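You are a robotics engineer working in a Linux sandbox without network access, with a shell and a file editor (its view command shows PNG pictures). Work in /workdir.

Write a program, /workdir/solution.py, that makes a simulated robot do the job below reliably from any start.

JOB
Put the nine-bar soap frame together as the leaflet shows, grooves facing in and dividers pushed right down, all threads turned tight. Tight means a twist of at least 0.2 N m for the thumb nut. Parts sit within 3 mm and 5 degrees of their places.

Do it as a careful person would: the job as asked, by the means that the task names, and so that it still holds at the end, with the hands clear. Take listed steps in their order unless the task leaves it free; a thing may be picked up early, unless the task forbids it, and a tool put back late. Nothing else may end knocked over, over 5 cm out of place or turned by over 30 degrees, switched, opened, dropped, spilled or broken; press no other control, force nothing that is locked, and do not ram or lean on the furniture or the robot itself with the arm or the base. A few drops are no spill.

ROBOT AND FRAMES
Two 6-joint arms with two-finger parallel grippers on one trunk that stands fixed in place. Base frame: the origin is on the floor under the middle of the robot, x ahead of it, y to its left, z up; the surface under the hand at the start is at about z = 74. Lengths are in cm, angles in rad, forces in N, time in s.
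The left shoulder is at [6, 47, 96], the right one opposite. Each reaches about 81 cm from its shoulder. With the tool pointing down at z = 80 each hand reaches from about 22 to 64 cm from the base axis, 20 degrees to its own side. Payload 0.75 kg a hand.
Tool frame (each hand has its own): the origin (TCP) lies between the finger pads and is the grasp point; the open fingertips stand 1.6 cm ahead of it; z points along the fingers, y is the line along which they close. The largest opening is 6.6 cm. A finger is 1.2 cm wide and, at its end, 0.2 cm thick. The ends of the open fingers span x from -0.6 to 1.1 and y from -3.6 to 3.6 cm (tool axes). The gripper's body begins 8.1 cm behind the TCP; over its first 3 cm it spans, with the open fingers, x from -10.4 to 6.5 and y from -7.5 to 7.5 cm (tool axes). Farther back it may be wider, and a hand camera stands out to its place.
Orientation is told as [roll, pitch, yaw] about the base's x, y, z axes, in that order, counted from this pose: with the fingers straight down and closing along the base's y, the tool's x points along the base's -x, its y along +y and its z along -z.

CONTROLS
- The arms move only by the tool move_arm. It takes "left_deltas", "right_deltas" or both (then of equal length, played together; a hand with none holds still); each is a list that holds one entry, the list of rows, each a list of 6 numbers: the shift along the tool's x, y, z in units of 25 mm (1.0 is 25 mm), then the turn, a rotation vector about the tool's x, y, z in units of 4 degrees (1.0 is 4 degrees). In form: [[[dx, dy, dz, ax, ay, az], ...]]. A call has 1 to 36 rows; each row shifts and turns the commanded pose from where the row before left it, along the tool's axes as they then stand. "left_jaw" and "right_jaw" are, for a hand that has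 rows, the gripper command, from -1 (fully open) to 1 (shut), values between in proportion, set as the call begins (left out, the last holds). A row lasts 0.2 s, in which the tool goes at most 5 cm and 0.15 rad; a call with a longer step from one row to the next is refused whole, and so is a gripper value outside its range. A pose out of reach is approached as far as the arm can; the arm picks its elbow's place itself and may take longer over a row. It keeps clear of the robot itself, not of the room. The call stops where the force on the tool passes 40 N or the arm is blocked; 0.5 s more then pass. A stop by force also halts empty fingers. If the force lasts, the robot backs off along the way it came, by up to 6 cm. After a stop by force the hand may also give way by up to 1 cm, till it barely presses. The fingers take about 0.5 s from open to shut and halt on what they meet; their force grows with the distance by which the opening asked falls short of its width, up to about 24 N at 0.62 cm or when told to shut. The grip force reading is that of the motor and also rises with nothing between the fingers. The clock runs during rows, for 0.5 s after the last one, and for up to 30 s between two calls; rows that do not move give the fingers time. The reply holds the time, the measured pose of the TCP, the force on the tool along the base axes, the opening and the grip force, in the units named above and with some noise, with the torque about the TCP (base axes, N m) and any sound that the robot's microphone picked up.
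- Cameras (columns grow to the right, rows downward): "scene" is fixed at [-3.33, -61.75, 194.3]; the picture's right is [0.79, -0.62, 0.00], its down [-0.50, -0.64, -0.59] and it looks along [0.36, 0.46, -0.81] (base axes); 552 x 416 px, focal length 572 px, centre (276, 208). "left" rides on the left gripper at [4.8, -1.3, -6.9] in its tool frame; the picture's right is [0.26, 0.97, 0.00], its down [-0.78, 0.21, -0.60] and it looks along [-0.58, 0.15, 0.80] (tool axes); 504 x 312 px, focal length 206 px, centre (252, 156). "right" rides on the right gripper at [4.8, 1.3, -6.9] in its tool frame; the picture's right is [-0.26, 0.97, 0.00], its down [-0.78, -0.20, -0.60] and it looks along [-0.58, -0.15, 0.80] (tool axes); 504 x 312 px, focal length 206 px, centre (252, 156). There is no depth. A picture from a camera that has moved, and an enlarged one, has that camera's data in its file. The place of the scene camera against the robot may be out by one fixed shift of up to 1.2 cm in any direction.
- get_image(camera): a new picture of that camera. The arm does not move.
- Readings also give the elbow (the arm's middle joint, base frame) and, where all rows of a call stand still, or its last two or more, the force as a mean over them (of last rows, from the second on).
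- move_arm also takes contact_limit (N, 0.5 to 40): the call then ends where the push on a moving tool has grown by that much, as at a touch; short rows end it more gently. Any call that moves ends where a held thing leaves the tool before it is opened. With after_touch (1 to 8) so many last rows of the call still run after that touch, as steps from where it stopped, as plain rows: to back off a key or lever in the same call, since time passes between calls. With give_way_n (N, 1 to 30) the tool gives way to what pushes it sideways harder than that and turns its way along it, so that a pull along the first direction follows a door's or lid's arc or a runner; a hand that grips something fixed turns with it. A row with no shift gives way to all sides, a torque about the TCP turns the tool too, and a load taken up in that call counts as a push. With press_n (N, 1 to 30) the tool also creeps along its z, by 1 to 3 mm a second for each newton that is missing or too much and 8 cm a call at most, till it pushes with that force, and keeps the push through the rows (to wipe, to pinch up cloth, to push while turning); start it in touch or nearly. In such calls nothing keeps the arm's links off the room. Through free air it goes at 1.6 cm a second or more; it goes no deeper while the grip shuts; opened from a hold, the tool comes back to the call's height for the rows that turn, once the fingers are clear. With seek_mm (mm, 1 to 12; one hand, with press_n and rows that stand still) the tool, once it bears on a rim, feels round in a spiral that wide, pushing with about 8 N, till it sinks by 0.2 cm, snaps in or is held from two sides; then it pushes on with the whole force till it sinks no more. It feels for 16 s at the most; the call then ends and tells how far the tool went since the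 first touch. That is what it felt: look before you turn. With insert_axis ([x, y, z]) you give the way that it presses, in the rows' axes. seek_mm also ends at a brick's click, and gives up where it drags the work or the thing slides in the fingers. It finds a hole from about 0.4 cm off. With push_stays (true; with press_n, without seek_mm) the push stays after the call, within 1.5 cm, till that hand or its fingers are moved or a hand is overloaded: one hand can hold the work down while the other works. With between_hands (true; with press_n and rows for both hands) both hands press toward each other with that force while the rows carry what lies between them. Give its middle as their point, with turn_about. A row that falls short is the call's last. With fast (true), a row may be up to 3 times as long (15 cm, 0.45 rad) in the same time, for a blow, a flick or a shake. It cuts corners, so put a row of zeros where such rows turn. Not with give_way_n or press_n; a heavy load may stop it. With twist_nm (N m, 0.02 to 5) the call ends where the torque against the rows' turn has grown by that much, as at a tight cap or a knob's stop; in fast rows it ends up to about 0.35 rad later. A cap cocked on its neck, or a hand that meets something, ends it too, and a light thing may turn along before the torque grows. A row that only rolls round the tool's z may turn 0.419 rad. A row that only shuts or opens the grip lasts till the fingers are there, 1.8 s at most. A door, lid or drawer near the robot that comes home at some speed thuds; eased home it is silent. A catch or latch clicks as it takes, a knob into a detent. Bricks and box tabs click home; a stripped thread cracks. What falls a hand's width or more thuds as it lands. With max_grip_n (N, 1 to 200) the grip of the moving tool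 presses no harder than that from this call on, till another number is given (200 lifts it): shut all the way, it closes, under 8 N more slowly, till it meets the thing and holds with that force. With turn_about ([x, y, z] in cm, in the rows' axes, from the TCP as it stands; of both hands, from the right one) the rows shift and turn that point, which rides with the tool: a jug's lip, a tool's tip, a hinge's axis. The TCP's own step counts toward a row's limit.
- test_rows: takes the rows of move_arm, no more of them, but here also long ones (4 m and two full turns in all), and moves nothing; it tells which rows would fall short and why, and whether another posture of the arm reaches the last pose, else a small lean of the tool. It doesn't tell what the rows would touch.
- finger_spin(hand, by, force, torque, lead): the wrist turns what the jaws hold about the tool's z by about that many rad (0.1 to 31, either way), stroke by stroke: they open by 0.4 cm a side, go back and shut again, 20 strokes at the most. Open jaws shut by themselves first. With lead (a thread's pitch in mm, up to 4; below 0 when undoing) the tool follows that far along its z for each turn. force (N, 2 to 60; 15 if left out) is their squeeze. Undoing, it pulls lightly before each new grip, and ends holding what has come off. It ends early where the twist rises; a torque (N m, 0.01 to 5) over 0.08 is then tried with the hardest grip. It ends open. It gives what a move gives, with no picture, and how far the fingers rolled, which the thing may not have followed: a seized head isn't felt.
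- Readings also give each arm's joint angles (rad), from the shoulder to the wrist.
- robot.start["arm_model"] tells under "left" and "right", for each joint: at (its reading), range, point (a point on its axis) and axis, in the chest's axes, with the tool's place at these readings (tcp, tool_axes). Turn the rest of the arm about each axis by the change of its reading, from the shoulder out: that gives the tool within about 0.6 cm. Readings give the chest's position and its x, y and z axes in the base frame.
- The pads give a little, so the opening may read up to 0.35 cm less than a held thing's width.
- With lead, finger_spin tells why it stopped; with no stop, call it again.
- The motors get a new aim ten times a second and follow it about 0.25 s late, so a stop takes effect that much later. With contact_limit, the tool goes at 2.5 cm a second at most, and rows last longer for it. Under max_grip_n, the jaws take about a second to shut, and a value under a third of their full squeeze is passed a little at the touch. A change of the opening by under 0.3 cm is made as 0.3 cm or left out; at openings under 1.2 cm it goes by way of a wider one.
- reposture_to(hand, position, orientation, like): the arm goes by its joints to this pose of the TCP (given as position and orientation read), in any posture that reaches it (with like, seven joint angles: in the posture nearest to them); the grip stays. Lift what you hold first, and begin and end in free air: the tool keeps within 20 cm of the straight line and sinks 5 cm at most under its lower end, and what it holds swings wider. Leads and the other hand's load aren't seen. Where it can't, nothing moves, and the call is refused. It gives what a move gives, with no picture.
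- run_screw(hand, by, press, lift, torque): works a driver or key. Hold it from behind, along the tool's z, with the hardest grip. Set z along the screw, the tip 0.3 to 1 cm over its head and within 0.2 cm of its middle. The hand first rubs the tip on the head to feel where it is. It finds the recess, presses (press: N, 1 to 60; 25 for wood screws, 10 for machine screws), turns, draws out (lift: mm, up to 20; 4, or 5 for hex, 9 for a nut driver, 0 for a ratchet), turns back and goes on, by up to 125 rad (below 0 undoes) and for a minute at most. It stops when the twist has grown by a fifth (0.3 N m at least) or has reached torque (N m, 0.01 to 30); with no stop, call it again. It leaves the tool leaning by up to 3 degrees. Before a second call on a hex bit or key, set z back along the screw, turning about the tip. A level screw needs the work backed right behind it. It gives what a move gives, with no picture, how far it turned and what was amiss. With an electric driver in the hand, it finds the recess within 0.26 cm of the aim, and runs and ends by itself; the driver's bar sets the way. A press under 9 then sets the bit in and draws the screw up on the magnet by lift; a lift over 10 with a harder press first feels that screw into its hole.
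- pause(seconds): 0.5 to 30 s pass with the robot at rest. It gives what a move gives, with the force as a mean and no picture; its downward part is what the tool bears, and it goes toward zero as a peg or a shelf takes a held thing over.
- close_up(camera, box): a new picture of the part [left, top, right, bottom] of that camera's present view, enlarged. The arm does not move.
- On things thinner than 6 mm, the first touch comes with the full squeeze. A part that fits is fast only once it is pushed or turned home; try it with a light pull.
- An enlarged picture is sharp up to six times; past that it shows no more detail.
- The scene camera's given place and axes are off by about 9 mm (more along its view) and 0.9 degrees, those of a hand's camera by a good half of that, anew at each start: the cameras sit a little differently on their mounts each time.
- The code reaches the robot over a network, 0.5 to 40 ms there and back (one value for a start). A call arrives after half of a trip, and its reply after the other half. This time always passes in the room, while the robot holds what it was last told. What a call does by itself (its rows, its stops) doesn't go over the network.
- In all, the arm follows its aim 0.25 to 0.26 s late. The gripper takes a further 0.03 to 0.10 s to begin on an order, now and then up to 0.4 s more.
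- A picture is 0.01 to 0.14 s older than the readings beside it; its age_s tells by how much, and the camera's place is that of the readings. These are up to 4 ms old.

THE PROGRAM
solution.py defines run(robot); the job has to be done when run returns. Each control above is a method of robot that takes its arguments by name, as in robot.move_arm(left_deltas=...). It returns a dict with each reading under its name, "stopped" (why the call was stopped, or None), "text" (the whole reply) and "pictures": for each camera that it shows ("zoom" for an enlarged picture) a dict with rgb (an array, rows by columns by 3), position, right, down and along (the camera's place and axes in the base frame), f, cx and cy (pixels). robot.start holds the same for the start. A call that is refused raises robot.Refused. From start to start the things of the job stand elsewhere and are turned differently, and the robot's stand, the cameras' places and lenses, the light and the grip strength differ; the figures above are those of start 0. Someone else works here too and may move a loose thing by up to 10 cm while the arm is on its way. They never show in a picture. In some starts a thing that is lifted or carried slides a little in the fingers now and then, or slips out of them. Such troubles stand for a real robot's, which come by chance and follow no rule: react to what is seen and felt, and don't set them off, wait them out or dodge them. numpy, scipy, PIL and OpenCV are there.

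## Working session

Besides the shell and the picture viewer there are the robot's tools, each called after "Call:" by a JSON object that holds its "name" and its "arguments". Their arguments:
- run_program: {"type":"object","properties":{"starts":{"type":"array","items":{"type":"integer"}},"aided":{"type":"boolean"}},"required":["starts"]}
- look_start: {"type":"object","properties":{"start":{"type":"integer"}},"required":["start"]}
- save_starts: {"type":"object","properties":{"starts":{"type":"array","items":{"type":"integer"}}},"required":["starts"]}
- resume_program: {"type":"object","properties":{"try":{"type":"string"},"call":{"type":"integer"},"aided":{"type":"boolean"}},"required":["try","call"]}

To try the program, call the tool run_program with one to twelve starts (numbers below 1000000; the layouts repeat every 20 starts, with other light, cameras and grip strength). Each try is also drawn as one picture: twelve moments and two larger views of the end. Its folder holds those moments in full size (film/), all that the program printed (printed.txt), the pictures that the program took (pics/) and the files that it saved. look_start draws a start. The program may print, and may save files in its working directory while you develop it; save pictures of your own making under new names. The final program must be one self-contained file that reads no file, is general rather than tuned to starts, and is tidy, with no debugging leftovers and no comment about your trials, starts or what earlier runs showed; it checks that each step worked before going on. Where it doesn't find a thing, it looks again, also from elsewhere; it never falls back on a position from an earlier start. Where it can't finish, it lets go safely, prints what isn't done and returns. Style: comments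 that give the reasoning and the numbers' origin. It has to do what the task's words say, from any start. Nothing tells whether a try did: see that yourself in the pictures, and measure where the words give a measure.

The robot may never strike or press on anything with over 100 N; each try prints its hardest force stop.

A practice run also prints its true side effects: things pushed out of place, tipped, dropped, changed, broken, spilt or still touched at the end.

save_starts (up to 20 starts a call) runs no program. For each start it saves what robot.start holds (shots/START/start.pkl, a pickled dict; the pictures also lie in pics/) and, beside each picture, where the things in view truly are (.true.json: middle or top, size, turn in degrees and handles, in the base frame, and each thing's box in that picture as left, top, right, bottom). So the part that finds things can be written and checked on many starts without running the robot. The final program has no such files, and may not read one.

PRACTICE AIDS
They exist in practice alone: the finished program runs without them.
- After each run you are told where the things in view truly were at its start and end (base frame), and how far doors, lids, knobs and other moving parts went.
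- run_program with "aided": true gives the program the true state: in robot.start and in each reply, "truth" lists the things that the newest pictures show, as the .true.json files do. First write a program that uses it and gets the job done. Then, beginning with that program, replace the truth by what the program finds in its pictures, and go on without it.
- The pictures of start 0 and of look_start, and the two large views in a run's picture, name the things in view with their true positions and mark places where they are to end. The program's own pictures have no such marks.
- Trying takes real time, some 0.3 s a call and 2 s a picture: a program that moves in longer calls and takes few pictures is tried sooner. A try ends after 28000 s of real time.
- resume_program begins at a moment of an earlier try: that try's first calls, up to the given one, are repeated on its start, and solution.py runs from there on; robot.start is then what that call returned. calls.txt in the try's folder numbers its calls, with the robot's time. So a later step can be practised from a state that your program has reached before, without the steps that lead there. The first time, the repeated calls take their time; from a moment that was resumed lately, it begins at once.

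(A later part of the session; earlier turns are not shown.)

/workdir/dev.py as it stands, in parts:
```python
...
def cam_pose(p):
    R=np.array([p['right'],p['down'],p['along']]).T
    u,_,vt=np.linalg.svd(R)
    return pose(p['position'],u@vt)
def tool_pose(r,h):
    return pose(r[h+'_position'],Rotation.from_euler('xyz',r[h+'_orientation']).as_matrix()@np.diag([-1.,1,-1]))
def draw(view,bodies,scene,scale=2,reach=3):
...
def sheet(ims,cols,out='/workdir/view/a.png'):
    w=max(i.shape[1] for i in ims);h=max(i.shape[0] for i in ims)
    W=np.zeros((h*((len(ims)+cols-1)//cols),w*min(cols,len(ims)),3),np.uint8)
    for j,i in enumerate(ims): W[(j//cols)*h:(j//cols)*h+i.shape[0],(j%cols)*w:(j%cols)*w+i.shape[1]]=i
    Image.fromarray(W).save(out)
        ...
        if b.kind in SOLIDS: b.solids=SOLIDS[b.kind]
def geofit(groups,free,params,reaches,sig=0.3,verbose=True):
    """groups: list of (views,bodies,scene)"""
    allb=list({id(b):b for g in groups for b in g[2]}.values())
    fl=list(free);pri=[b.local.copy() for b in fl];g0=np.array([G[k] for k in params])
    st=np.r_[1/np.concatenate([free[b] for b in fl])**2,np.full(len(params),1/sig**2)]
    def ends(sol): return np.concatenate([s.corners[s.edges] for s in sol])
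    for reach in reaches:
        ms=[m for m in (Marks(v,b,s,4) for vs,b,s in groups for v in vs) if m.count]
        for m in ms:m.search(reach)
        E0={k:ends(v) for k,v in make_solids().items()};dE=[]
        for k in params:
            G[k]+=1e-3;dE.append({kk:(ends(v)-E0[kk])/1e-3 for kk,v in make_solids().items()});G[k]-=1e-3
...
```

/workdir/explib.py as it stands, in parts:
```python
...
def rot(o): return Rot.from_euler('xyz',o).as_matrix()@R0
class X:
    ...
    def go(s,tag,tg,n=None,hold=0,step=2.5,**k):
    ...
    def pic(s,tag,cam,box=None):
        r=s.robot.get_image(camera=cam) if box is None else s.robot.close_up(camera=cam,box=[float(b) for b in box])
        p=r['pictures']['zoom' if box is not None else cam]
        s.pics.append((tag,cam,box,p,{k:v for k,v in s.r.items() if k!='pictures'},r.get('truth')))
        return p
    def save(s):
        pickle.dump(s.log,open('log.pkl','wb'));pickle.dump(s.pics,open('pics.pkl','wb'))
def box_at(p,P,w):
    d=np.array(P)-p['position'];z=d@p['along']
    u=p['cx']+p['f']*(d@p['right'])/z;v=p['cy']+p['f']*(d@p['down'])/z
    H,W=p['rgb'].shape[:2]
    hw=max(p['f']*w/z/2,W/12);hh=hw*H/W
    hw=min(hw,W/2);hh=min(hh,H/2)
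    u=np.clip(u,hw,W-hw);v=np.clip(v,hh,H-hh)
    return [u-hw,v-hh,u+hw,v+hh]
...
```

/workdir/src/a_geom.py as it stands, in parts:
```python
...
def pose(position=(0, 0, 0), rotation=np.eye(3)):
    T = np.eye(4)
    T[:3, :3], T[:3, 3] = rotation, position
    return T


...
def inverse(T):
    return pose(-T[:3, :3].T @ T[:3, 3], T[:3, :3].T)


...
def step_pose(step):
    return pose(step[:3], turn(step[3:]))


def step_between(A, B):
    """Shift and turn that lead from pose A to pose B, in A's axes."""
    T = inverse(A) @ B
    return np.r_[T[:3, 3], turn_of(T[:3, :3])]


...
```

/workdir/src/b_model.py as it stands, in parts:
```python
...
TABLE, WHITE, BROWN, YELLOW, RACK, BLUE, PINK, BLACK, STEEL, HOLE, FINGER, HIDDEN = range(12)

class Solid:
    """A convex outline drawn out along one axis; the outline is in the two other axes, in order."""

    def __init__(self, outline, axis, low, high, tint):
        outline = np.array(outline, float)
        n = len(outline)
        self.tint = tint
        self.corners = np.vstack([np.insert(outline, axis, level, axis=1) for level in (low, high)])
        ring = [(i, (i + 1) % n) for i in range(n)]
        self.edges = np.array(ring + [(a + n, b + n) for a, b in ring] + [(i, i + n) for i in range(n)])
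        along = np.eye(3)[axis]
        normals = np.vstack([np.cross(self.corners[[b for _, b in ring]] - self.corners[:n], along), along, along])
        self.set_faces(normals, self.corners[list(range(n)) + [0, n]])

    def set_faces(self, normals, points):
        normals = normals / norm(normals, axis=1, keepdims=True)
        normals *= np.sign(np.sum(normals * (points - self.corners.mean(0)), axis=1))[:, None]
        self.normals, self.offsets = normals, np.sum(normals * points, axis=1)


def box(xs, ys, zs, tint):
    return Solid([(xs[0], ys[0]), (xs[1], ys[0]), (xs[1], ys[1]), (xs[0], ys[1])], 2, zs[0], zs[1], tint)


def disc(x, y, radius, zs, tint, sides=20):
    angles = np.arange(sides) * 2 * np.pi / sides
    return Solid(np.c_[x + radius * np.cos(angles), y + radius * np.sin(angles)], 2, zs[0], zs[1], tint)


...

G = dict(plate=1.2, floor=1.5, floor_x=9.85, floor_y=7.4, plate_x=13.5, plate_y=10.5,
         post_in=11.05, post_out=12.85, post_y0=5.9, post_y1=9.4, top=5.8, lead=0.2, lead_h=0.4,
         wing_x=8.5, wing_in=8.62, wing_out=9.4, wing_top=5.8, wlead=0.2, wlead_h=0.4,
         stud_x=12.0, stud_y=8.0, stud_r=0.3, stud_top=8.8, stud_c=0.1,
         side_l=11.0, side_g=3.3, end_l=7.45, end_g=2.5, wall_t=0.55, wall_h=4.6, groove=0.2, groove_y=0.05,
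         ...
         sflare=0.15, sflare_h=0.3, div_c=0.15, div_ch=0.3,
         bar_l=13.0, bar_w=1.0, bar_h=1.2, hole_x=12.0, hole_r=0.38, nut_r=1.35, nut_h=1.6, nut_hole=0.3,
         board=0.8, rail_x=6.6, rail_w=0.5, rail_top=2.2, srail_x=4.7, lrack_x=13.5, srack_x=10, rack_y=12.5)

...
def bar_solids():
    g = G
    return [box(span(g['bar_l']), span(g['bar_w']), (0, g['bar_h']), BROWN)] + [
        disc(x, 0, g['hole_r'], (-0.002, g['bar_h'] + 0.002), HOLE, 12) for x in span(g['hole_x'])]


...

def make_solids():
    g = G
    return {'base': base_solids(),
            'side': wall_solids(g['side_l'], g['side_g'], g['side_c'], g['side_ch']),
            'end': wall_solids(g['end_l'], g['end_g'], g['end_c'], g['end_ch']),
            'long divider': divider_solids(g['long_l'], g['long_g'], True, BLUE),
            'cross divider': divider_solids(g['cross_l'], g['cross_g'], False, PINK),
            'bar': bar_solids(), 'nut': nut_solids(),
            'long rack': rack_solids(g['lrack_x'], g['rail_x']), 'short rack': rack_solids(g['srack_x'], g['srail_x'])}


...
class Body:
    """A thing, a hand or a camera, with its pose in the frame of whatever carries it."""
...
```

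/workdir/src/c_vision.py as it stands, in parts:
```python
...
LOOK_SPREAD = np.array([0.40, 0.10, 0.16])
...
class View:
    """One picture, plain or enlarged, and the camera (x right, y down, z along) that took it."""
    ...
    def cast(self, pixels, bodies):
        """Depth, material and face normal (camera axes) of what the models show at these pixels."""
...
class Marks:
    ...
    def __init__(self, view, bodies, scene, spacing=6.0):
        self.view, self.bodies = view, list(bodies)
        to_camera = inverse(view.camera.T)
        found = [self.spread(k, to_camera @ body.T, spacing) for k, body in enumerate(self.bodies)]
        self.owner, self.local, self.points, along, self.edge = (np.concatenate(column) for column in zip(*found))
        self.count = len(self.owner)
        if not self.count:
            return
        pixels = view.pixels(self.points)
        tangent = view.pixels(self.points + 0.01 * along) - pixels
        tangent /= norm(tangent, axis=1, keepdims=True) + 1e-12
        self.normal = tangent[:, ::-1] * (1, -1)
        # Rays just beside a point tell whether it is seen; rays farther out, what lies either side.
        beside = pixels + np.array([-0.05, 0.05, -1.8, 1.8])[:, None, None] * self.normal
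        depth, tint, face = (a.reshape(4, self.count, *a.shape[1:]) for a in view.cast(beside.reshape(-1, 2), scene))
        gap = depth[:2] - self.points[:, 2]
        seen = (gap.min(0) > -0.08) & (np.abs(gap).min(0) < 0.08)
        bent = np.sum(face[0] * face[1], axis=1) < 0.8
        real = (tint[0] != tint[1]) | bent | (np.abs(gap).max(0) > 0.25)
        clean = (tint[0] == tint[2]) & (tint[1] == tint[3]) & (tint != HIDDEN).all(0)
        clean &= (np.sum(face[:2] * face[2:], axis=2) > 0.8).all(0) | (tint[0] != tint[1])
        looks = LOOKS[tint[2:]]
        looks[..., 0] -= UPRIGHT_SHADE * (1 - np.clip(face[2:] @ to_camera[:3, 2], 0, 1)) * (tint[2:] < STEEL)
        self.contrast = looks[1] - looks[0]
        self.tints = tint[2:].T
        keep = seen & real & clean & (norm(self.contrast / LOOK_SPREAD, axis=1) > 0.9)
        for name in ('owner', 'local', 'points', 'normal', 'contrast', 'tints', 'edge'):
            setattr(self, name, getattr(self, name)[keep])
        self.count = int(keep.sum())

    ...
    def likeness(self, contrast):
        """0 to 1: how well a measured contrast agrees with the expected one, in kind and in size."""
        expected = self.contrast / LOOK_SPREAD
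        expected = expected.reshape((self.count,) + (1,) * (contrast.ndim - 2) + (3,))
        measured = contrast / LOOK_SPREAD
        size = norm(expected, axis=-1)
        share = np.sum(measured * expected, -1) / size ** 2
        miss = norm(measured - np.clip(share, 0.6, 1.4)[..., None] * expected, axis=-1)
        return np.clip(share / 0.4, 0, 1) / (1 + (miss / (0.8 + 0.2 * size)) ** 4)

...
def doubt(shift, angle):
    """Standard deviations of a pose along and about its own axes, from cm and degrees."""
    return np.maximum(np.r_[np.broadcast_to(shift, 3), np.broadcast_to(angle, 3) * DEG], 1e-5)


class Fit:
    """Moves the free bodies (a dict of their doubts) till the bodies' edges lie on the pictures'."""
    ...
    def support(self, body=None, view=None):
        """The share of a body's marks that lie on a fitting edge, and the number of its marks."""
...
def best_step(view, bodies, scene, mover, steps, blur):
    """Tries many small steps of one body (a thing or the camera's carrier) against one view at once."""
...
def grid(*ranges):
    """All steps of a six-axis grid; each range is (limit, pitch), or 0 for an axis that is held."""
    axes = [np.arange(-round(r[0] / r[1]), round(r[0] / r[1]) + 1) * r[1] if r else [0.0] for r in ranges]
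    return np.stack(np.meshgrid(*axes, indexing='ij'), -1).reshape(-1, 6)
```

Call:
{"name": "run_program", "arguments": {"starts": [1,2], "aided": true}}

```text
start 1: the program ran to its end; ended at 15 s after 26 calls; force stops 0; side effects: none; picture: runs/008_start1/film.png
truly, at the start (base frame, cm): frame base middle [51.2, -0.5, 78.4], turned -90.0 degrees; frame side middle [53.6, 29.5, 77.1], turned -88.0 degrees; frame side middle [58.0, 29.7, 77.1], turned -88.0 degrees; frame end middle [53.8, -27.5, 77.1], turned -90.0 degrees; frame end middle [58.2, -27.5, 77.1], turned -90.0 degrees; long divider middle [46.0, 29.3, 76.9], turned -88.0 degrees; long divider middle [49.6, 29.4, 76.9], turned -88.0 degrees; cross divider middle [46.2, -27.5, 76.9], turned -90.0 degrees; cross divider middle [49.8, -27.5, 76.9], turned -90.0 degrees; clamp bar middle [41.9, 29.1, 76.2], turned -88.0 degrees; clamp bar middle [34.0, 21.1, 75.2], turned -105.0 degrees; thumb nut middle [66.3, -13.3, 74.8], turned -130.0 degrees; thumb nut middle [39.7, -25.1, 75.6], turned 90.0 degrees; thumb nut middle [39.7, -29.9, 75.6], turned 90.0 degrees; thumb nut middle [51.6, -40.2, 74.8], turned -4.0 degrees; long parts rack middle [48.0, 29.3, 75.1], turned -88.0 degrees
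truly, at the end (base frame, cm): frame base middle [51.2, -0.5, 78.4], turned -90.0 degrees; frame side middle [53.6, 29.5, 77.1], turned -88.0 degrees; frame side middle [58.0, 29.7, 77.1], turned -88.0 degrees; frame end middle [53.8, -27.5, 77.1], turned -90.0 degrees; frame end middle [58.2, -27.5, 77.1], turned -90.0 degrees; long divider middle [46.0, 29.3, 76.9], turned -88.0 degrees; long divider middle [49.6, 29.4, 76.9], turned -88.0 degrees; cross divider middle [46.2, -27.5, 76.9], turned -90.0 degrees; cross divider middle [49.8, -27.5, 76.9], turned -90.0 degrees; clamp bar middle [41.9, 29.1, 76.2], turned -88.0 degrees; clamp bar middle [34.0, 21.1, 75.2], turned -105.0 degrees; thumb nut middle [66.3, -13.3, 74.8], turned -130.0 degrees; thumb nut middle [39.7, -25.1, 75.6], turned 90.0 degrees; thumb nut middle [39.7, -29.9, 75.6], turned 90.0 degrees; thumb nut middle [51.6, -40.2, 74.8], turned -4.0 degrees; long parts rack middle [48.0, 29.3, 75.1], turned -88.0 degrees
-1 6.59 6.59 0.0
-0.4 4.61 4.61 0.0
0.2 2.59 2.59 0.1
0.7 0.99 0.99 0.0
1 0.0 0.0 26.0

start 2: the program ran to its end; ended at 14 s after 26 calls; force stops 0; side effects: none; picture: runs/008_start2/film.png
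truly, at the start (base frame, cm): frame base middle [49.9, -1.2, 78.4], turned -84.0 degrees; frame side middle [54.6, 29.7, 77.1], turned -88.0 degrees; frame side middle [59.0, 29.9, 77.1], turned -88.0 degrees; frame end middle [53.8, -27.5, 77.1], turned -90.0 degrees; frame end middle [58.2, -27.5, 77.1], turned -90.0 degrees; long divider middle [47.0, 29.4, 76.9], turned -88.0 degrees; long divider middle [50.6, 29.5, 76.9], turned -88.0 degrees; cross divider middle [46.2, -27.5, 76.9], turned -90.0 degrees; cross divider middle [49.8, -27.5, 76.9], turned -90.0 degrees; clamp bar middle [42.8, 29.2, 76.2], turned -88.0 degrees; clamp bar middle [38.8, 29.1, 76.2], turned -88.0 degrees; thumb nut middle [43.1, -44.2, 74.8], turned -24.0 degrees; thumb nut middle [39.7, -25.1, 75.6], turned 90.0 degrees; thumb nut middle [39.7, -29.9, 75.6], turned 90.0 degrees; thumb nut middle [32.1, -14.2, 74.8], turned 106.0 degrees; short parts rack middle [48.2, -27.5, 75.1], turned -90.0 degrees
truly, at the end (base frame, cm): frame base middle [49.9, -1.2, 78.4], turned -84.0 degrees; frame side middle [54.6, 29.7, 77.1], turned -88.0 degrees; frame side middle [59.0, 29.9, 77.1], turned -88.0 degrees; frame end middle [53.8, -27.5, 77.1], turned -90.0 degrees; frame end middle [58.2, -27.5, 77.1], turned -90.0 degrees; long divider middle [47.0, 29.4, 76.9], turned -88.0 degrees; long divider middle [50.6, 29.5, 76.9], turned -88.0 degrees; cross divider middle [46.2, -27.5, 76.9], turned -90.0 degrees; cross divider middle [49.8, -27.5, 76.9], turned -90.0 degrees; clamp bar middle [42.8, 29.2, 76.2], turned -88.0 degrees; clamp bar middle [38.8, 29.1, 76.2], turned -88.0 degrees; thumb nut middle [43.1, -44.2, 74.8], turned -24.0 degrees; thumb nut middle [39.7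, -25.1, 75.6], turned 90.0 degrees; thumb nut middle [39.7, -29.9, 75.6], turned 90.0 degrees; thumb nut middle [32.1, -14.2, 74.8], turned 106.0 degrees; long parts rack middle [49.0, 29.5, 75.1], turned -88.0 degrees
-1 6.59 6.59 0.0
-0.4 4.6 4.6 0.0
0.2 2.61 2.61 0.1
0.7 1.01 1.01 0.0
1 0.0 0.0 20.4
```

```bash
cd /workdir; cat > t3.py <<'E'
exec(open('dev.py').read())
P=pickle.load(open('runs/008_start1/pics.pkl','rb'))
sheet([p[3]['rgb'] for p in P if p[1]=='right' and p[2] is None and p[0]!='v1' and p[0]!='v3']+[p[3]['rgb'] for p in P if p[1]=='right' and p[2] is not None and p[0]!='v1' and p[0]!='v3'],3)
E
python3 t3.py
```

```text
(no output)
```

View /workdir/view/a.png

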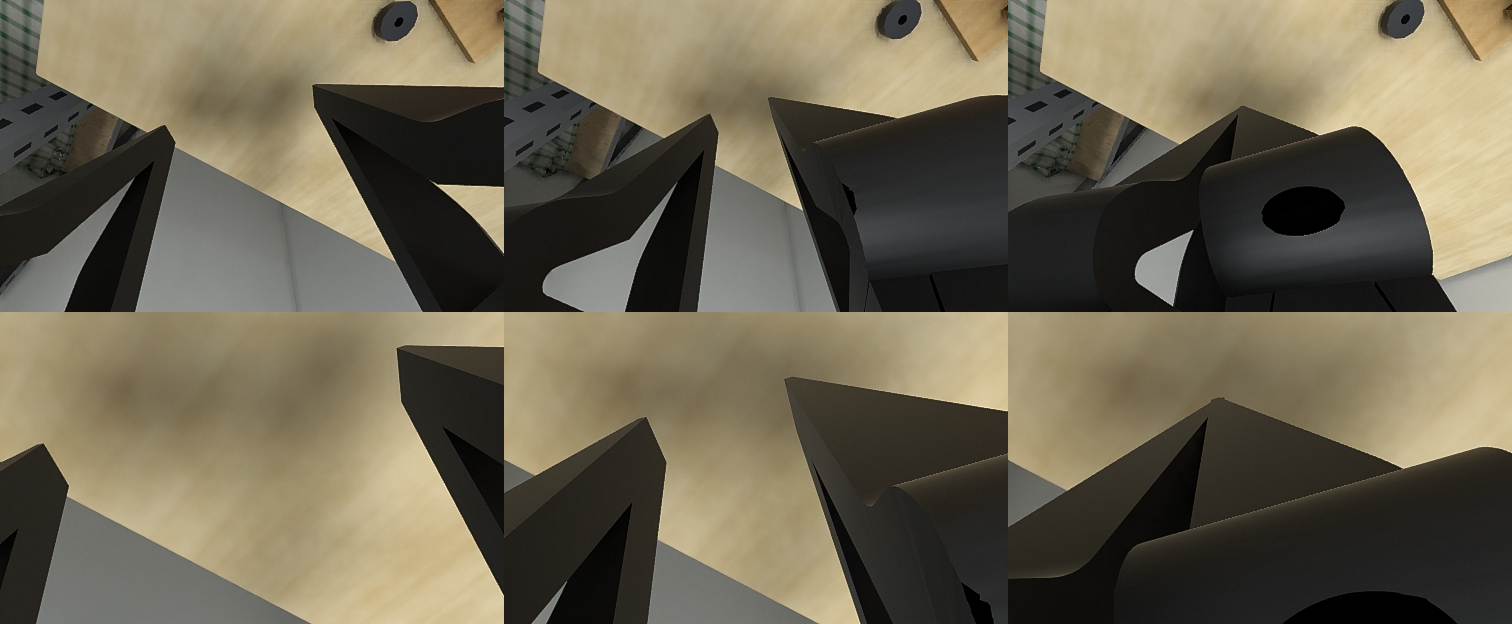

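```bash
cd /workdir; python3 - <<'E'
s=open('src/b_model.py').read()
a=s.index('class Solid:');b=s.index('def box(')
s=s[:a]+'''class Solid:
    """The convex body between two matching rings of corners."""

    def __init__(self, first, second, tint):
        first, second = np.array(first, float), np.array(second, float)
        n = len(first)
        self.tint = tint
        self.corners = np.vstack([first, second])
        ring = [(i, (i + 1) % n) for i in range(n)]
        self.edges = np.array(ring + [(a + n, b + n) for a, b in ring] + [(i, i + n) for i in range(n)])
        caps = [np.cross(r[1] - r[0], r[2] - r[0]) for r in (first, second)]
        normals = np.vstack([np.cross(np.roll(first, -1, 0) - first, second - first)] + caps)
        points = np.vstack([first, first[0], second[0]])
        outward = np.sign(np.sum(normals * (points - self.corners.mean(0)), axis=1))
        self.normals = normals * (outward / norm(normals, axis=1))[:, None]
        self.offsets = np.sum(self.normals * points, axis=1)


def prism(outline, axis, low, high, tint):
    """A convex outline, given in the two other axes, drawn out along one axis."""
    return Solid(*(np.insert(np.array(outline, float), axis, level, axis=1) for level in (low, high)), tint)


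def oblong(xs, ys, z):
    return [(xs[0], ys[0], z), (xs[1], ys[0], z), (xs[1], ys[1], z), (xs[0], ys[1], z)]


'''+s[b:]
s=s.replace("return Solid([(xs[0], ys[0]), (xs[1], ys[0]), (xs[1], ys[1]), (xs[0], ys[1])], 2, zs[0], zs[1], tint)","return Solid(oblong(xs, ys, zs[0]), oblong(xs, ys, zs[1]), tint)")
h,t=s.split('def disc(')
t=t.replace('Solid(','prism(')
s=h+'def disc('+t
s=s.replace("plate=1.2, floor=1.5,","plate=1.6, floor=1.9,").replace("post_out=12.85, post_y0=5.9, post_y1=9.4, top=5.8, lead=0.2,","post_out=12.45, post_y0=6.29, post_y1=9.32, top=6.2, lead=0.15,").replace("wing_x=8.5, wing_in=8.62, wing_out=9.4, wing_top=5.8, wlead=0.2,","wing_x=8.69, wing_in=8.63, wing_out=9.32, wing_top=6.2, wlead=0.15,").replace("stud_x=12.0, stud_y=8.0,","stud_x=11.75, stud_y=8.03,").replace("hole_x=12.0","hole_x=11.75")
s=s.replace("rack_y=12.5)","rack_y=12.5,\n         f_z=1.6, f_x0=-0.6, f_x1=0.6, f_t=0.2, f_r0=-1.0, f_r1=1.5, f_rt=1.5, f_y=0.0, f_ry=0.0)")
s=s.replace("def make_solids():",'''def finger_solids(side):
    g = G
    def level(z):
        k = (g['f_z'] - z) / (g['f_z'] + 1.5)
        mix = lambda a, b: g[a] + k * (g[b] - g[a])
        return oblong((mix('f_x0', 'f_r0'), mix('f_x1', 'f_r1')), (side * mix('f_y', 'f_ry'), side * mix('f_t', 'f_rt')), z)
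    return [Solid(level(g['f_z']), level(-1.5), FINGER), Solid(level(-1.5), level(-6), HIDDEN)]


def make_solids():''').replace("'bar': bar_solids(),","'finger+': finger_solids(1), 'finger-': finger_solids(-1), 'bar': bar_solids(),")
open('src/b_model.py','w').write(s)
E
cat > t3.py <<'E'
exec(open('dev.py').read())
groups=[];free={};mounts=[]
def mk(r,pic,h,cam=None):
    T=tool_pose(r,h)
    if cam is None:
        hand=Body('hand',T);cam=Body('cam',inverse(T)@cam_pose(pic),hand);free[cam]=doubt(.3,.5);mounts.append((h,cam,cam.local.copy()))
    w=r[h+'_grip_width']/2
    fs=[Body('finger+',pose((0,w,0)),cam.parent),Body('finger-',pose((0,-w,0)),cam.parent)]
    groups.append(([View(pic,cam)],fs,fs));return cam
for run in ['008_start1','008_start2']:
    P=pickle.load(open(f'runs/{run}/pics.pkl','rb'))
    for h in('left','right'):
        cam=None
        for p in P:
            if p[1]==h and p[2] is None and p[0] in('v0','v1','v2'): cam=mk(p[4],p[3],h,cam)
n0=len(groups)
for i in range(20):
    d=pickle.load(open(f'shots/{i}/start.pkl','rb'))
    for h in('left','right'): mk(d,d['pictures'][h],h)
for vs,b,s in groups:
    cam=vs[0].camera
    if getattr(cam,'done',0):continue
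    cam.done=1
    st,sc=best_step(vs[0],b,s,cam,grid((1.,.12),(1.,.12),(.9,.3),0,0,0),3)
    cam.first=cam.local@step_pose(st)
pri={c:c.local for c in free}
import copy
for c in free: c.local=c.first
par='f_r0 f_r1 f_rt f_t'.split()
geofit(groups,free,par,(16,12,8,6,4,3),0.5)
for h in('left','right'):
    S=np.array([step_between(T0,c.local) for hh,c,T0 in mounts if hh==h])*[1,1,1,57,57,57];print(h,S.mean(0),S.std(0))
sheet([draw(g[0][0],g[1],g[2],1.2) for g in groups[3:6]+groups[n0:n0+3]],3)
E
python3 t3.py
```

```text
f_r0=-1.008(0.019), f_r1=1.184(0.026), f_rt=1.528(0.075), f_t=0.056(0.035)
left [ 0.019  0.058  0.591 -0.05  -0.04  -0.03 ] [0.347 0.293 0.615 0.062 0.089 0.162]
right [ 0.057 -0.073  0.737 -0.107  0.058 -0.097] [0.245 0.345 0.491 0.073 0.1   0.292]
```

View /workdir/view/a.png

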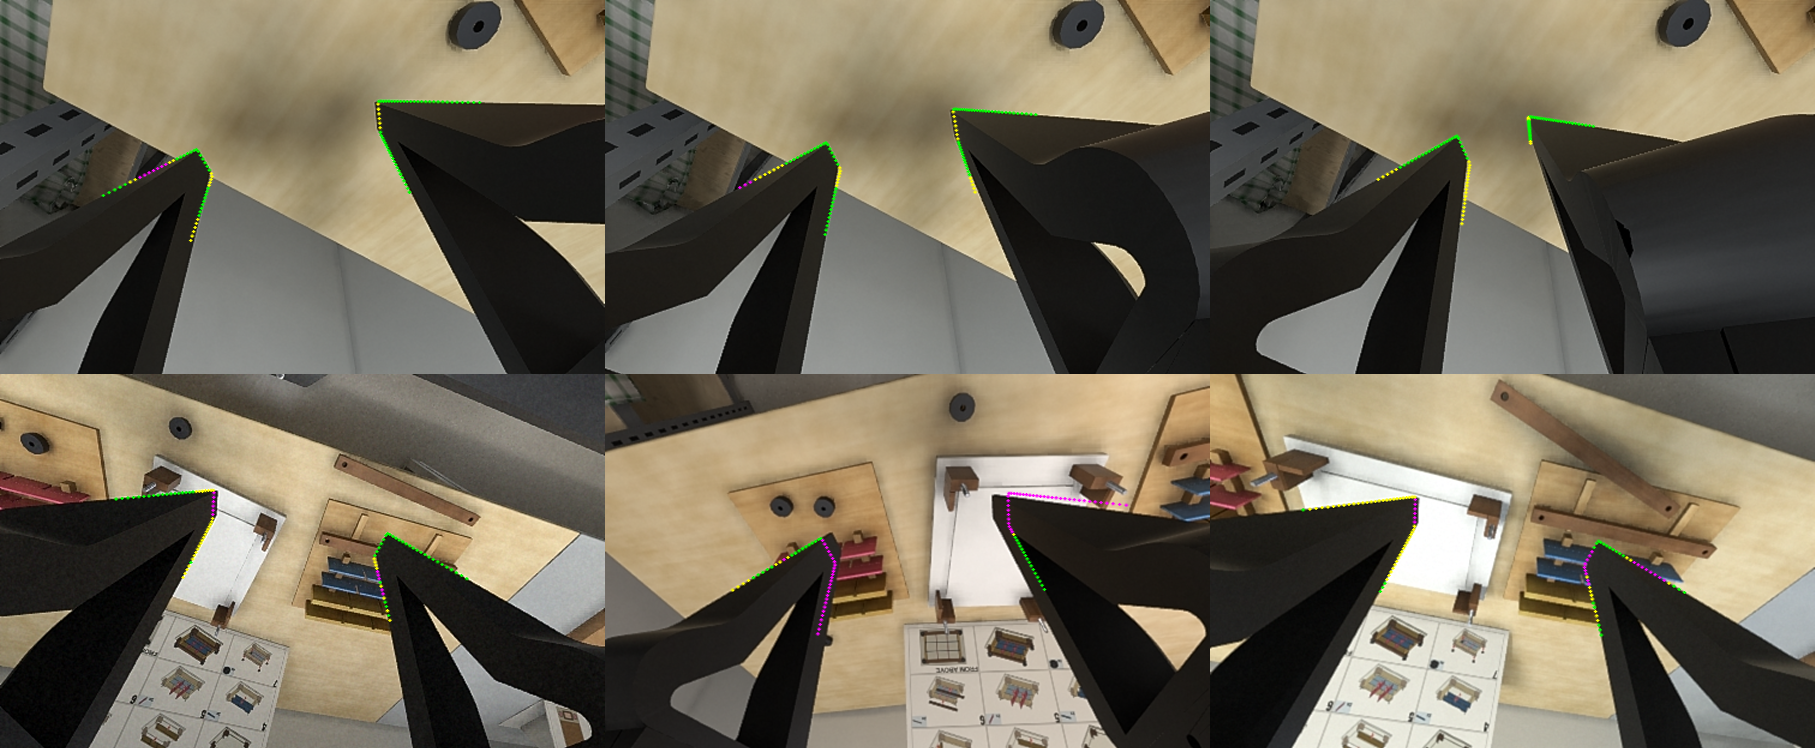

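```bash
cd /workdir; sed -i 's/def geofit(groups,free,params,reaches,sig=0.3,verbose=True):/def geofit(groups,free,params,reaches,sig=0.3,verbose=True,priors={}):/; s/pri=\[b.local.copy() for b in fl\]/pri=[priors.get(b,b.local).copy() for b in fl]/' dev.py
python3 - <<'E'
s=open('/workdir/t3.py').read()
s=s.replace("p[1]==h and p[2] is None and p[0] in('v0','v1','v2')","p[1]==h and p[0] in('v0','v1','v2')")
s=s.replace("""par='f_r0 f_r1 f_rt f_t'.split()
geofit(groups,free,par,(16,12,8,6,4,3),0.5)""","""par='f_r0 f_r1 f_rt f_t f_z f_x0 f_x1 f_y f_ry'.split()
for c in free: free[c]=doubt(.3,.3)
geofit(groups[:n0],free,par,(20,16,12,8,6,4,3),0.3,priors=pri)
for vs,b,s in groups[n0:]:
    cam=vs[0].camera;cam.local=pri[cam]
    st,sc=best_step(vs[0],b,s,cam,grid((1.,.1),(1.,.1),(1.2,.2),0,0,0),2)
    cam.local=cam.local@step_pose(st)
for k in range(3):
  geofit(groups,free,par,(8,6,4,3,3,3),0.3,priors=pri)""")
s=s.replace("groups[3:6]+groups[n0:n0+3]","groups[7:12:2]+groups[n0:n0+3]")
open('/workdir/t3.py','w').write(s)
E
python3 t3.py
```

```text
f_r0=-1.244(0.116), f_r1=1.377(0.110), f_rt=1.511(0.067), f_t=0.161(0.014), f_z=1.445(0.130), f_x0=-0.181(0.107), f_x1=0.813(0.107), f_y=-0.012(0.004), f_ry=0.282(0.015)
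f_r0=-1.074(0.050), f_r1=1.446(0.046), f_rt=1.438(0.038), f_t=0.159(0.014), f_z=1.284(0.049), f_x0=-0.078(0.045), f_x1=0.913(0.045), f_y=-0.013(0.004), f_ry=0.263(0.009)
f_r0=-1.041(0.049), f_r1=1.465(0.046), f_rt=1.426(0.038), f_t=0.158(0.014), f_z=1.259(0.049), f_x0=-0.054(0.045), f_x1=0.937(0.045), f_y=-0.013(0.004), f_ry=0.260(0.008)
f_r0=-1.027(0.049), f_r1=1.469(0.046), f_rt=1.420(0.038), f_t=0.158(0.014), f_z=1.245(0.049), f_x0=-0.047(0.045), f_x1=0.944(0.045), f_y=-0.013(0.004), f_ry=0.258(0.008)
left [ 0.085  0.029  0.063  0.011  0.016 -0.037] [0.304 0.254 0.26  0.061 0.065 0.113]
right [-0.001 -0.011 -0.046 -0.003 -0.023  0.06 ] [0.268 0.323 0.408 0.079 0.068 0.208]
```

View /workdir/view/a.png

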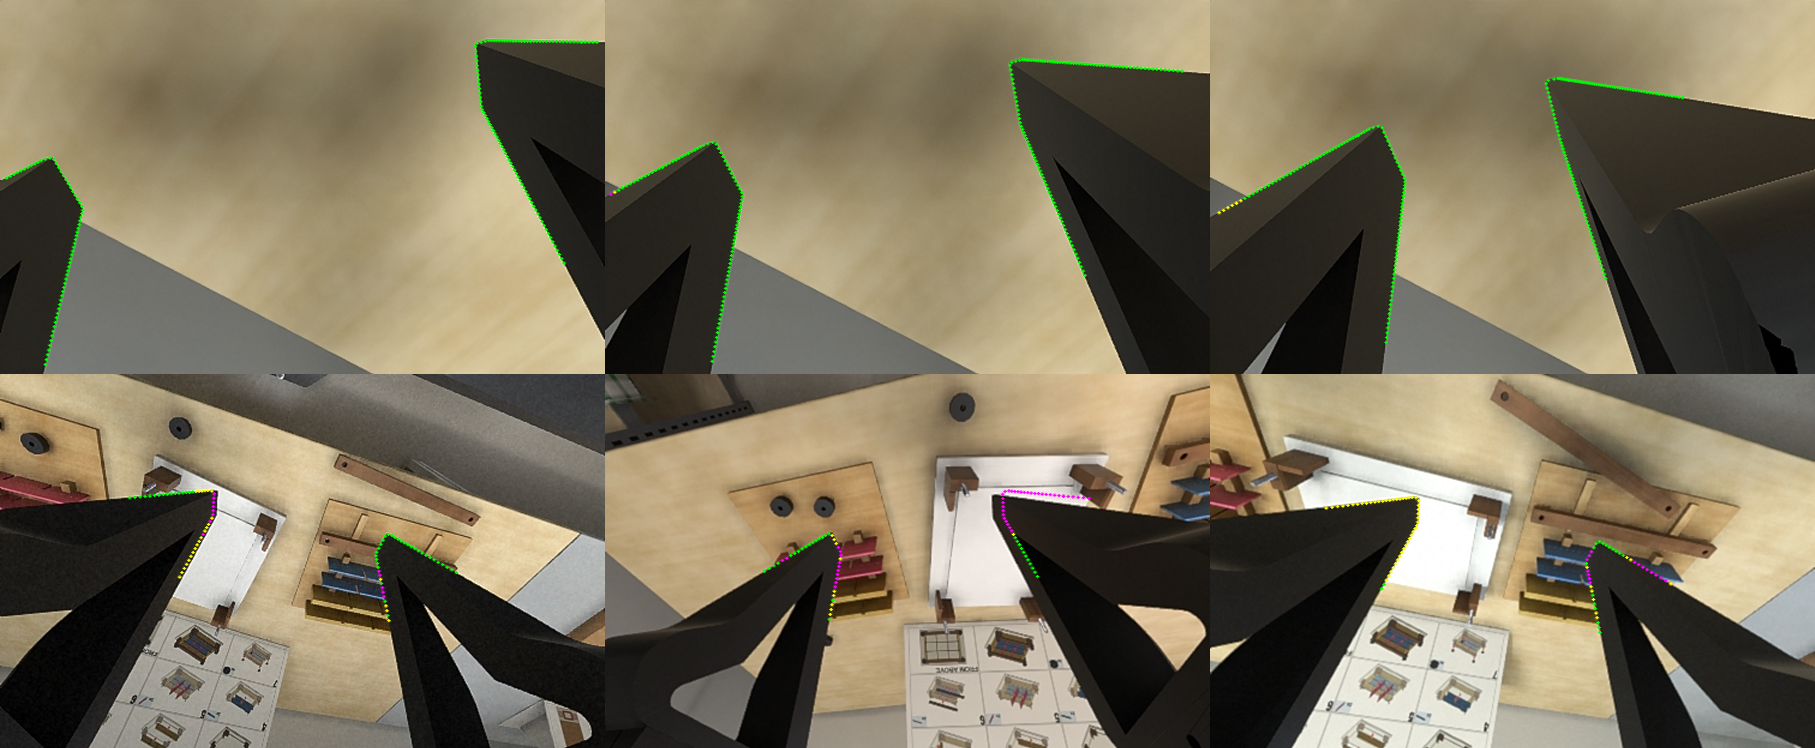

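```bash
cd /workdir; cat > exp.py <<'E'
def run(robot):
    x=X(robot)
    # left camera looks toward -y, nearly level
    RL=rot([0,-0.9,-1.57])
    x.go('v',{'left':([36,22,96],rot([0,0,0])),'right':([36,-14,94],rot([0,0,0]))})
    x.go('v',{'left':([36,8,92],RL)},hold=2)
    for i,(yaw,j) in enumerate([(0,-1),(1.57,-1),(1.57,1),(-1.57,0)]):
        x.go('v',{'right':([36,-14,94],rot([0,0,yaw]))},hold=4,right_jaw=j)
        p=x.pic(f'v{i}','left');x.pic(f'v{i}','left',box_at(p,[36,-14,95],14))
    x.save()
E
cat explib.py exp.py > solution.py
```

```text
(no output)
```

Call:
{"name": "run_program", "arguments": {"starts": [2], "aided": true}}

```text
start 2: the program ran to its end; ended at 19 s after 14 calls; force stops 0; side effects: none; picture: runs/009_start2/film.png
truly, at the start (base frame, cm): frame base middle [49.9, -1.2, 78.4], turned -84.0 degrees; frame side middle [54.6, 29.7, 77.1], turned -88.0 degrees; frame side middle [59.0, 29.9, 77.1], turned -88.0 degrees; frame end middle [53.8, -27.5, 77.1], turned -90.0 degrees; frame end middle [58.2, -27.5, 77.1], turned -90.0 degrees; long divider middle [47.0, 29.4, 76.9], turned -88.0 degrees; long divider middle [50.6, 29.5, 76.9], turned -88.0 degrees; cross divider middle [46.2, -27.5, 76.9], turned -90.0 degrees; cross divider middle [49.8, -27.5, 76.9], turned -90.0 degrees; clamp bar middle [42.8, 29.2, 76.2], turned -88.0 degrees; clamp bar middle [38.8, 29.1, 76.2], turned -88.0 degrees; thumb nut middle [43.1, -44.2, 74.8], turned -24.0 degrees; thumb nut middle [39.7, -25.1, 75.6], turned 90.0 degrees; thumb nut middle [39.7, -29.9, 75.6], turned 90.0 degrees; thumb nut middle [32.1, -14.2, 74.8], turned 106.0 degrees; short parts rack middle [48.2, -27.5, 75.1], turned -90.0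 degrees
truly, at the end (base frame, cm): frame base middle [49.9, -1.2, 78.4], turned -84.0 degrees; frame side middle [54.6, 29.7, 77.1], turned -88.0 degrees; frame side middle [59.0, 29.9, 77.1], turned -88.0 degrees; frame end middle [53.8, -27.5, 77.1], turned -90.0 degrees; frame end middle [58.2, -27.5, 77.1], turned -90.0 degrees; long divider middle [47.0, 29.4, 76.9], turned -88.0 degrees; long divider middle [50.6, 29.5, 76.9], turned -88.0 degrees; cross divider middle [46.2, -27.5, 76.9], turned -90.0 degrees; cross divider middle [49.8, -27.5, 76.9], turned -90.0 degrees; clamp bar middle [42.8, 29.2, 76.2], turned -88.0 degrees; clamp bar middle [38.8, 29.1, 76.2], turned -88.0 degrees; thumb nut middle [43.1, -44.2, 74.8], turned -24.0 degrees; thumb nut middle [39.7, -25.1, 75.6], turned 90.0 degrees; thumb nut middle [39.7, -29.9, 75.6], turned 90.0 degrees; thumb nut middle [32.1, -14.2, 74.8], turned 106.0 degrees; short parts rack middle [48.2, -27.5, 75.1], turned -90.0 degrees
```

```bash
cd /workdir; cat > t4.py <<'E'
exec(open('dev.py').read())
P=pickle.load(open('runs/009_start2/pics.pkl','rb'))
sheet([cv2.rotate(p[3]['rgb'],cv2.ROTATE_180) for p in P[::2][:3]+P[1::2][:3]],3)
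E
python3 t4.py
```

```text
(no output)
```

View /workdir/view/a.png

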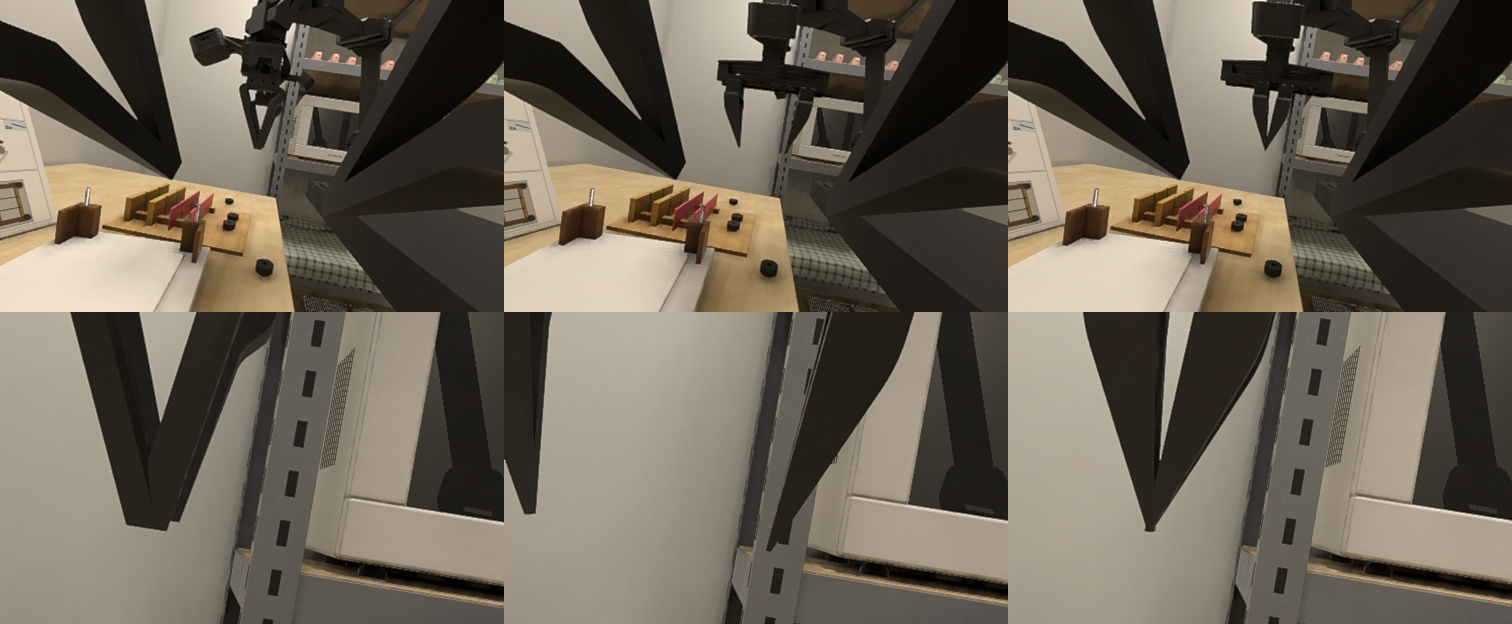

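```bash
cd /workdir; python3 - <<'E'
s=open('src/b_model.py').read()
s=s.replace("f_z=1.6, f_x0=-0.6, f_x1=0.6, f_t=0.2, f_r0=-1.0, f_r1=1.5, f_rt=1.5, f_y=0.0, f_ry=0.0","f_z=1.25, f_x0=-0.047, f_x1=0.944, f_t=0.158, f_r0=-1.027, f_r1=1.469, f_rt=1.42, f_y=-0.013, f_ry=0.258")
s=s.replace("return [Solid(level(g['f_z']), level(-1.5), FINGER), Solid(level(-1.5), level(-6), HIDDEN)]",
"""rings = [level(-1.5)] + [oblong(xs, side * np.array(ys), z) for xs, ys, z in (
        ((-2.0, 2.05), (0.45, 2.25), -3.7), ((-2.6, 2.9), (0.55, 2.4), -5.0), ((-2.6, 3.1), (0.55, 2.4), -8.0))]
    return [Solid(level(g['f_z']), level(-1.5), FINGER)] + [Solid(a, b, HIDDEN) for a, b in zip(rings, rings[1:])]""")
open('src/b_model.py','w').write(s)
s=open('src/c_vision.py').read()
s=s.replace("""        keep = seen & real & clean & (norm(self.contrast / LOOK_SPREAD, axis=1) > 0.9)
        for name in ('owner', 'local', 'points', 'normal', 'contrast', 'tints', 'edge'):""","""        # The hue of something nearly black tells little.
        dark = (tint[2:] >= BLACK).any(0)[:, None]
        self.spreads = LOOK_SPREAD * np.where(dark, (1.0, 2.5, 2.5), 1.0)
        keep = seen & real & clean & (norm(self.contrast / self.spreads, axis=1) > 0.9)
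        for name in ('owner', 'local', 'points', 'normal', 'contrast', 'spreads', 'tints', 'edge'):""")
s=s.replace("""        expected = self.contrast / LOOK_SPREAD
        expected = expected.reshape((self.count,) + (1,) * (contrast.ndim - 2) + (3,))
        measured = contrast / LOOK_SPREAD
""","""        expected, measured = (self.contrast / self.spreads)[:, None], contrast / self.spreads[:, None]
""")
open('src/c_vision.py','w').write(s)
E
cat >> dev.py <<'E'
def tintmap(view,scene,step=2):
    W,H=view.size
    px=np.stack(np.meshgrid(np.arange(0,W,step),np.arange(0,H,step)),-1).astype(float)
    d,t,n=view.cast(px.reshape(-1,2),scene)
    return t.reshape(px.shape[:2])
def mkhand(r,pic,h):
    T=tool_pose(r,h);hand=Body('hand',T);cam=Body('cam',inverse(T)@cam_pose(pic),hand)
    w=r[h+'_grip_width']/2
    return hand,cam,[Body('finger+',pose((0,w,0)),hand),Body('finger-',pose((0,-w,0)),hand)]
def fit_mount(v,fs,scene=[]):
    cam=v.camera;T0=cam.local
    st,sc=best_step(v,fs,fs+scene,cam,grid((1.,.1),(1.,.1),(1.2,.2),0,0,0),2)
    cam.local=cam.local@step_pose(st)
    return Fit([v],fs,fs+scene,{cam:doubt(.3,.4)},(6,4,2.5),{cam:T0})
E
cat > t4.py <<'E'
exec(open('dev.py').read())
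P=pickle.load(open('runs/008_start1/pics.pkl','rb'))
ims=[]
for h in('left','right'):
  loc=None
  for p in P:
    if p[1]==h and p[2] is None and p[0] in('v0','v2','v3'):
        hand,cam,fs=mkhand(p[4],p[3],h);v=View(p[3],cam)
        if loc is None: print(fit_mount(v,fs).support());loc=cam.local
        cam.local=loc
        t=cv2.resize(tintmap(v,fs).astype(np.uint8),(504,312),interpolation=0)
        im=(p[3]['rgb']/255.)**.6*255;im[t==HIDDEN,0]+=60;im[t==FINGER,1]+=40
        ims.append(np.clip(im,0,255).astype(np.uint8))
sheet(ims,3)
E
python3 t4.py
```

```text
(np.float64(1.0), 60)
(np.float64(0.9152542372881356), 59)
```

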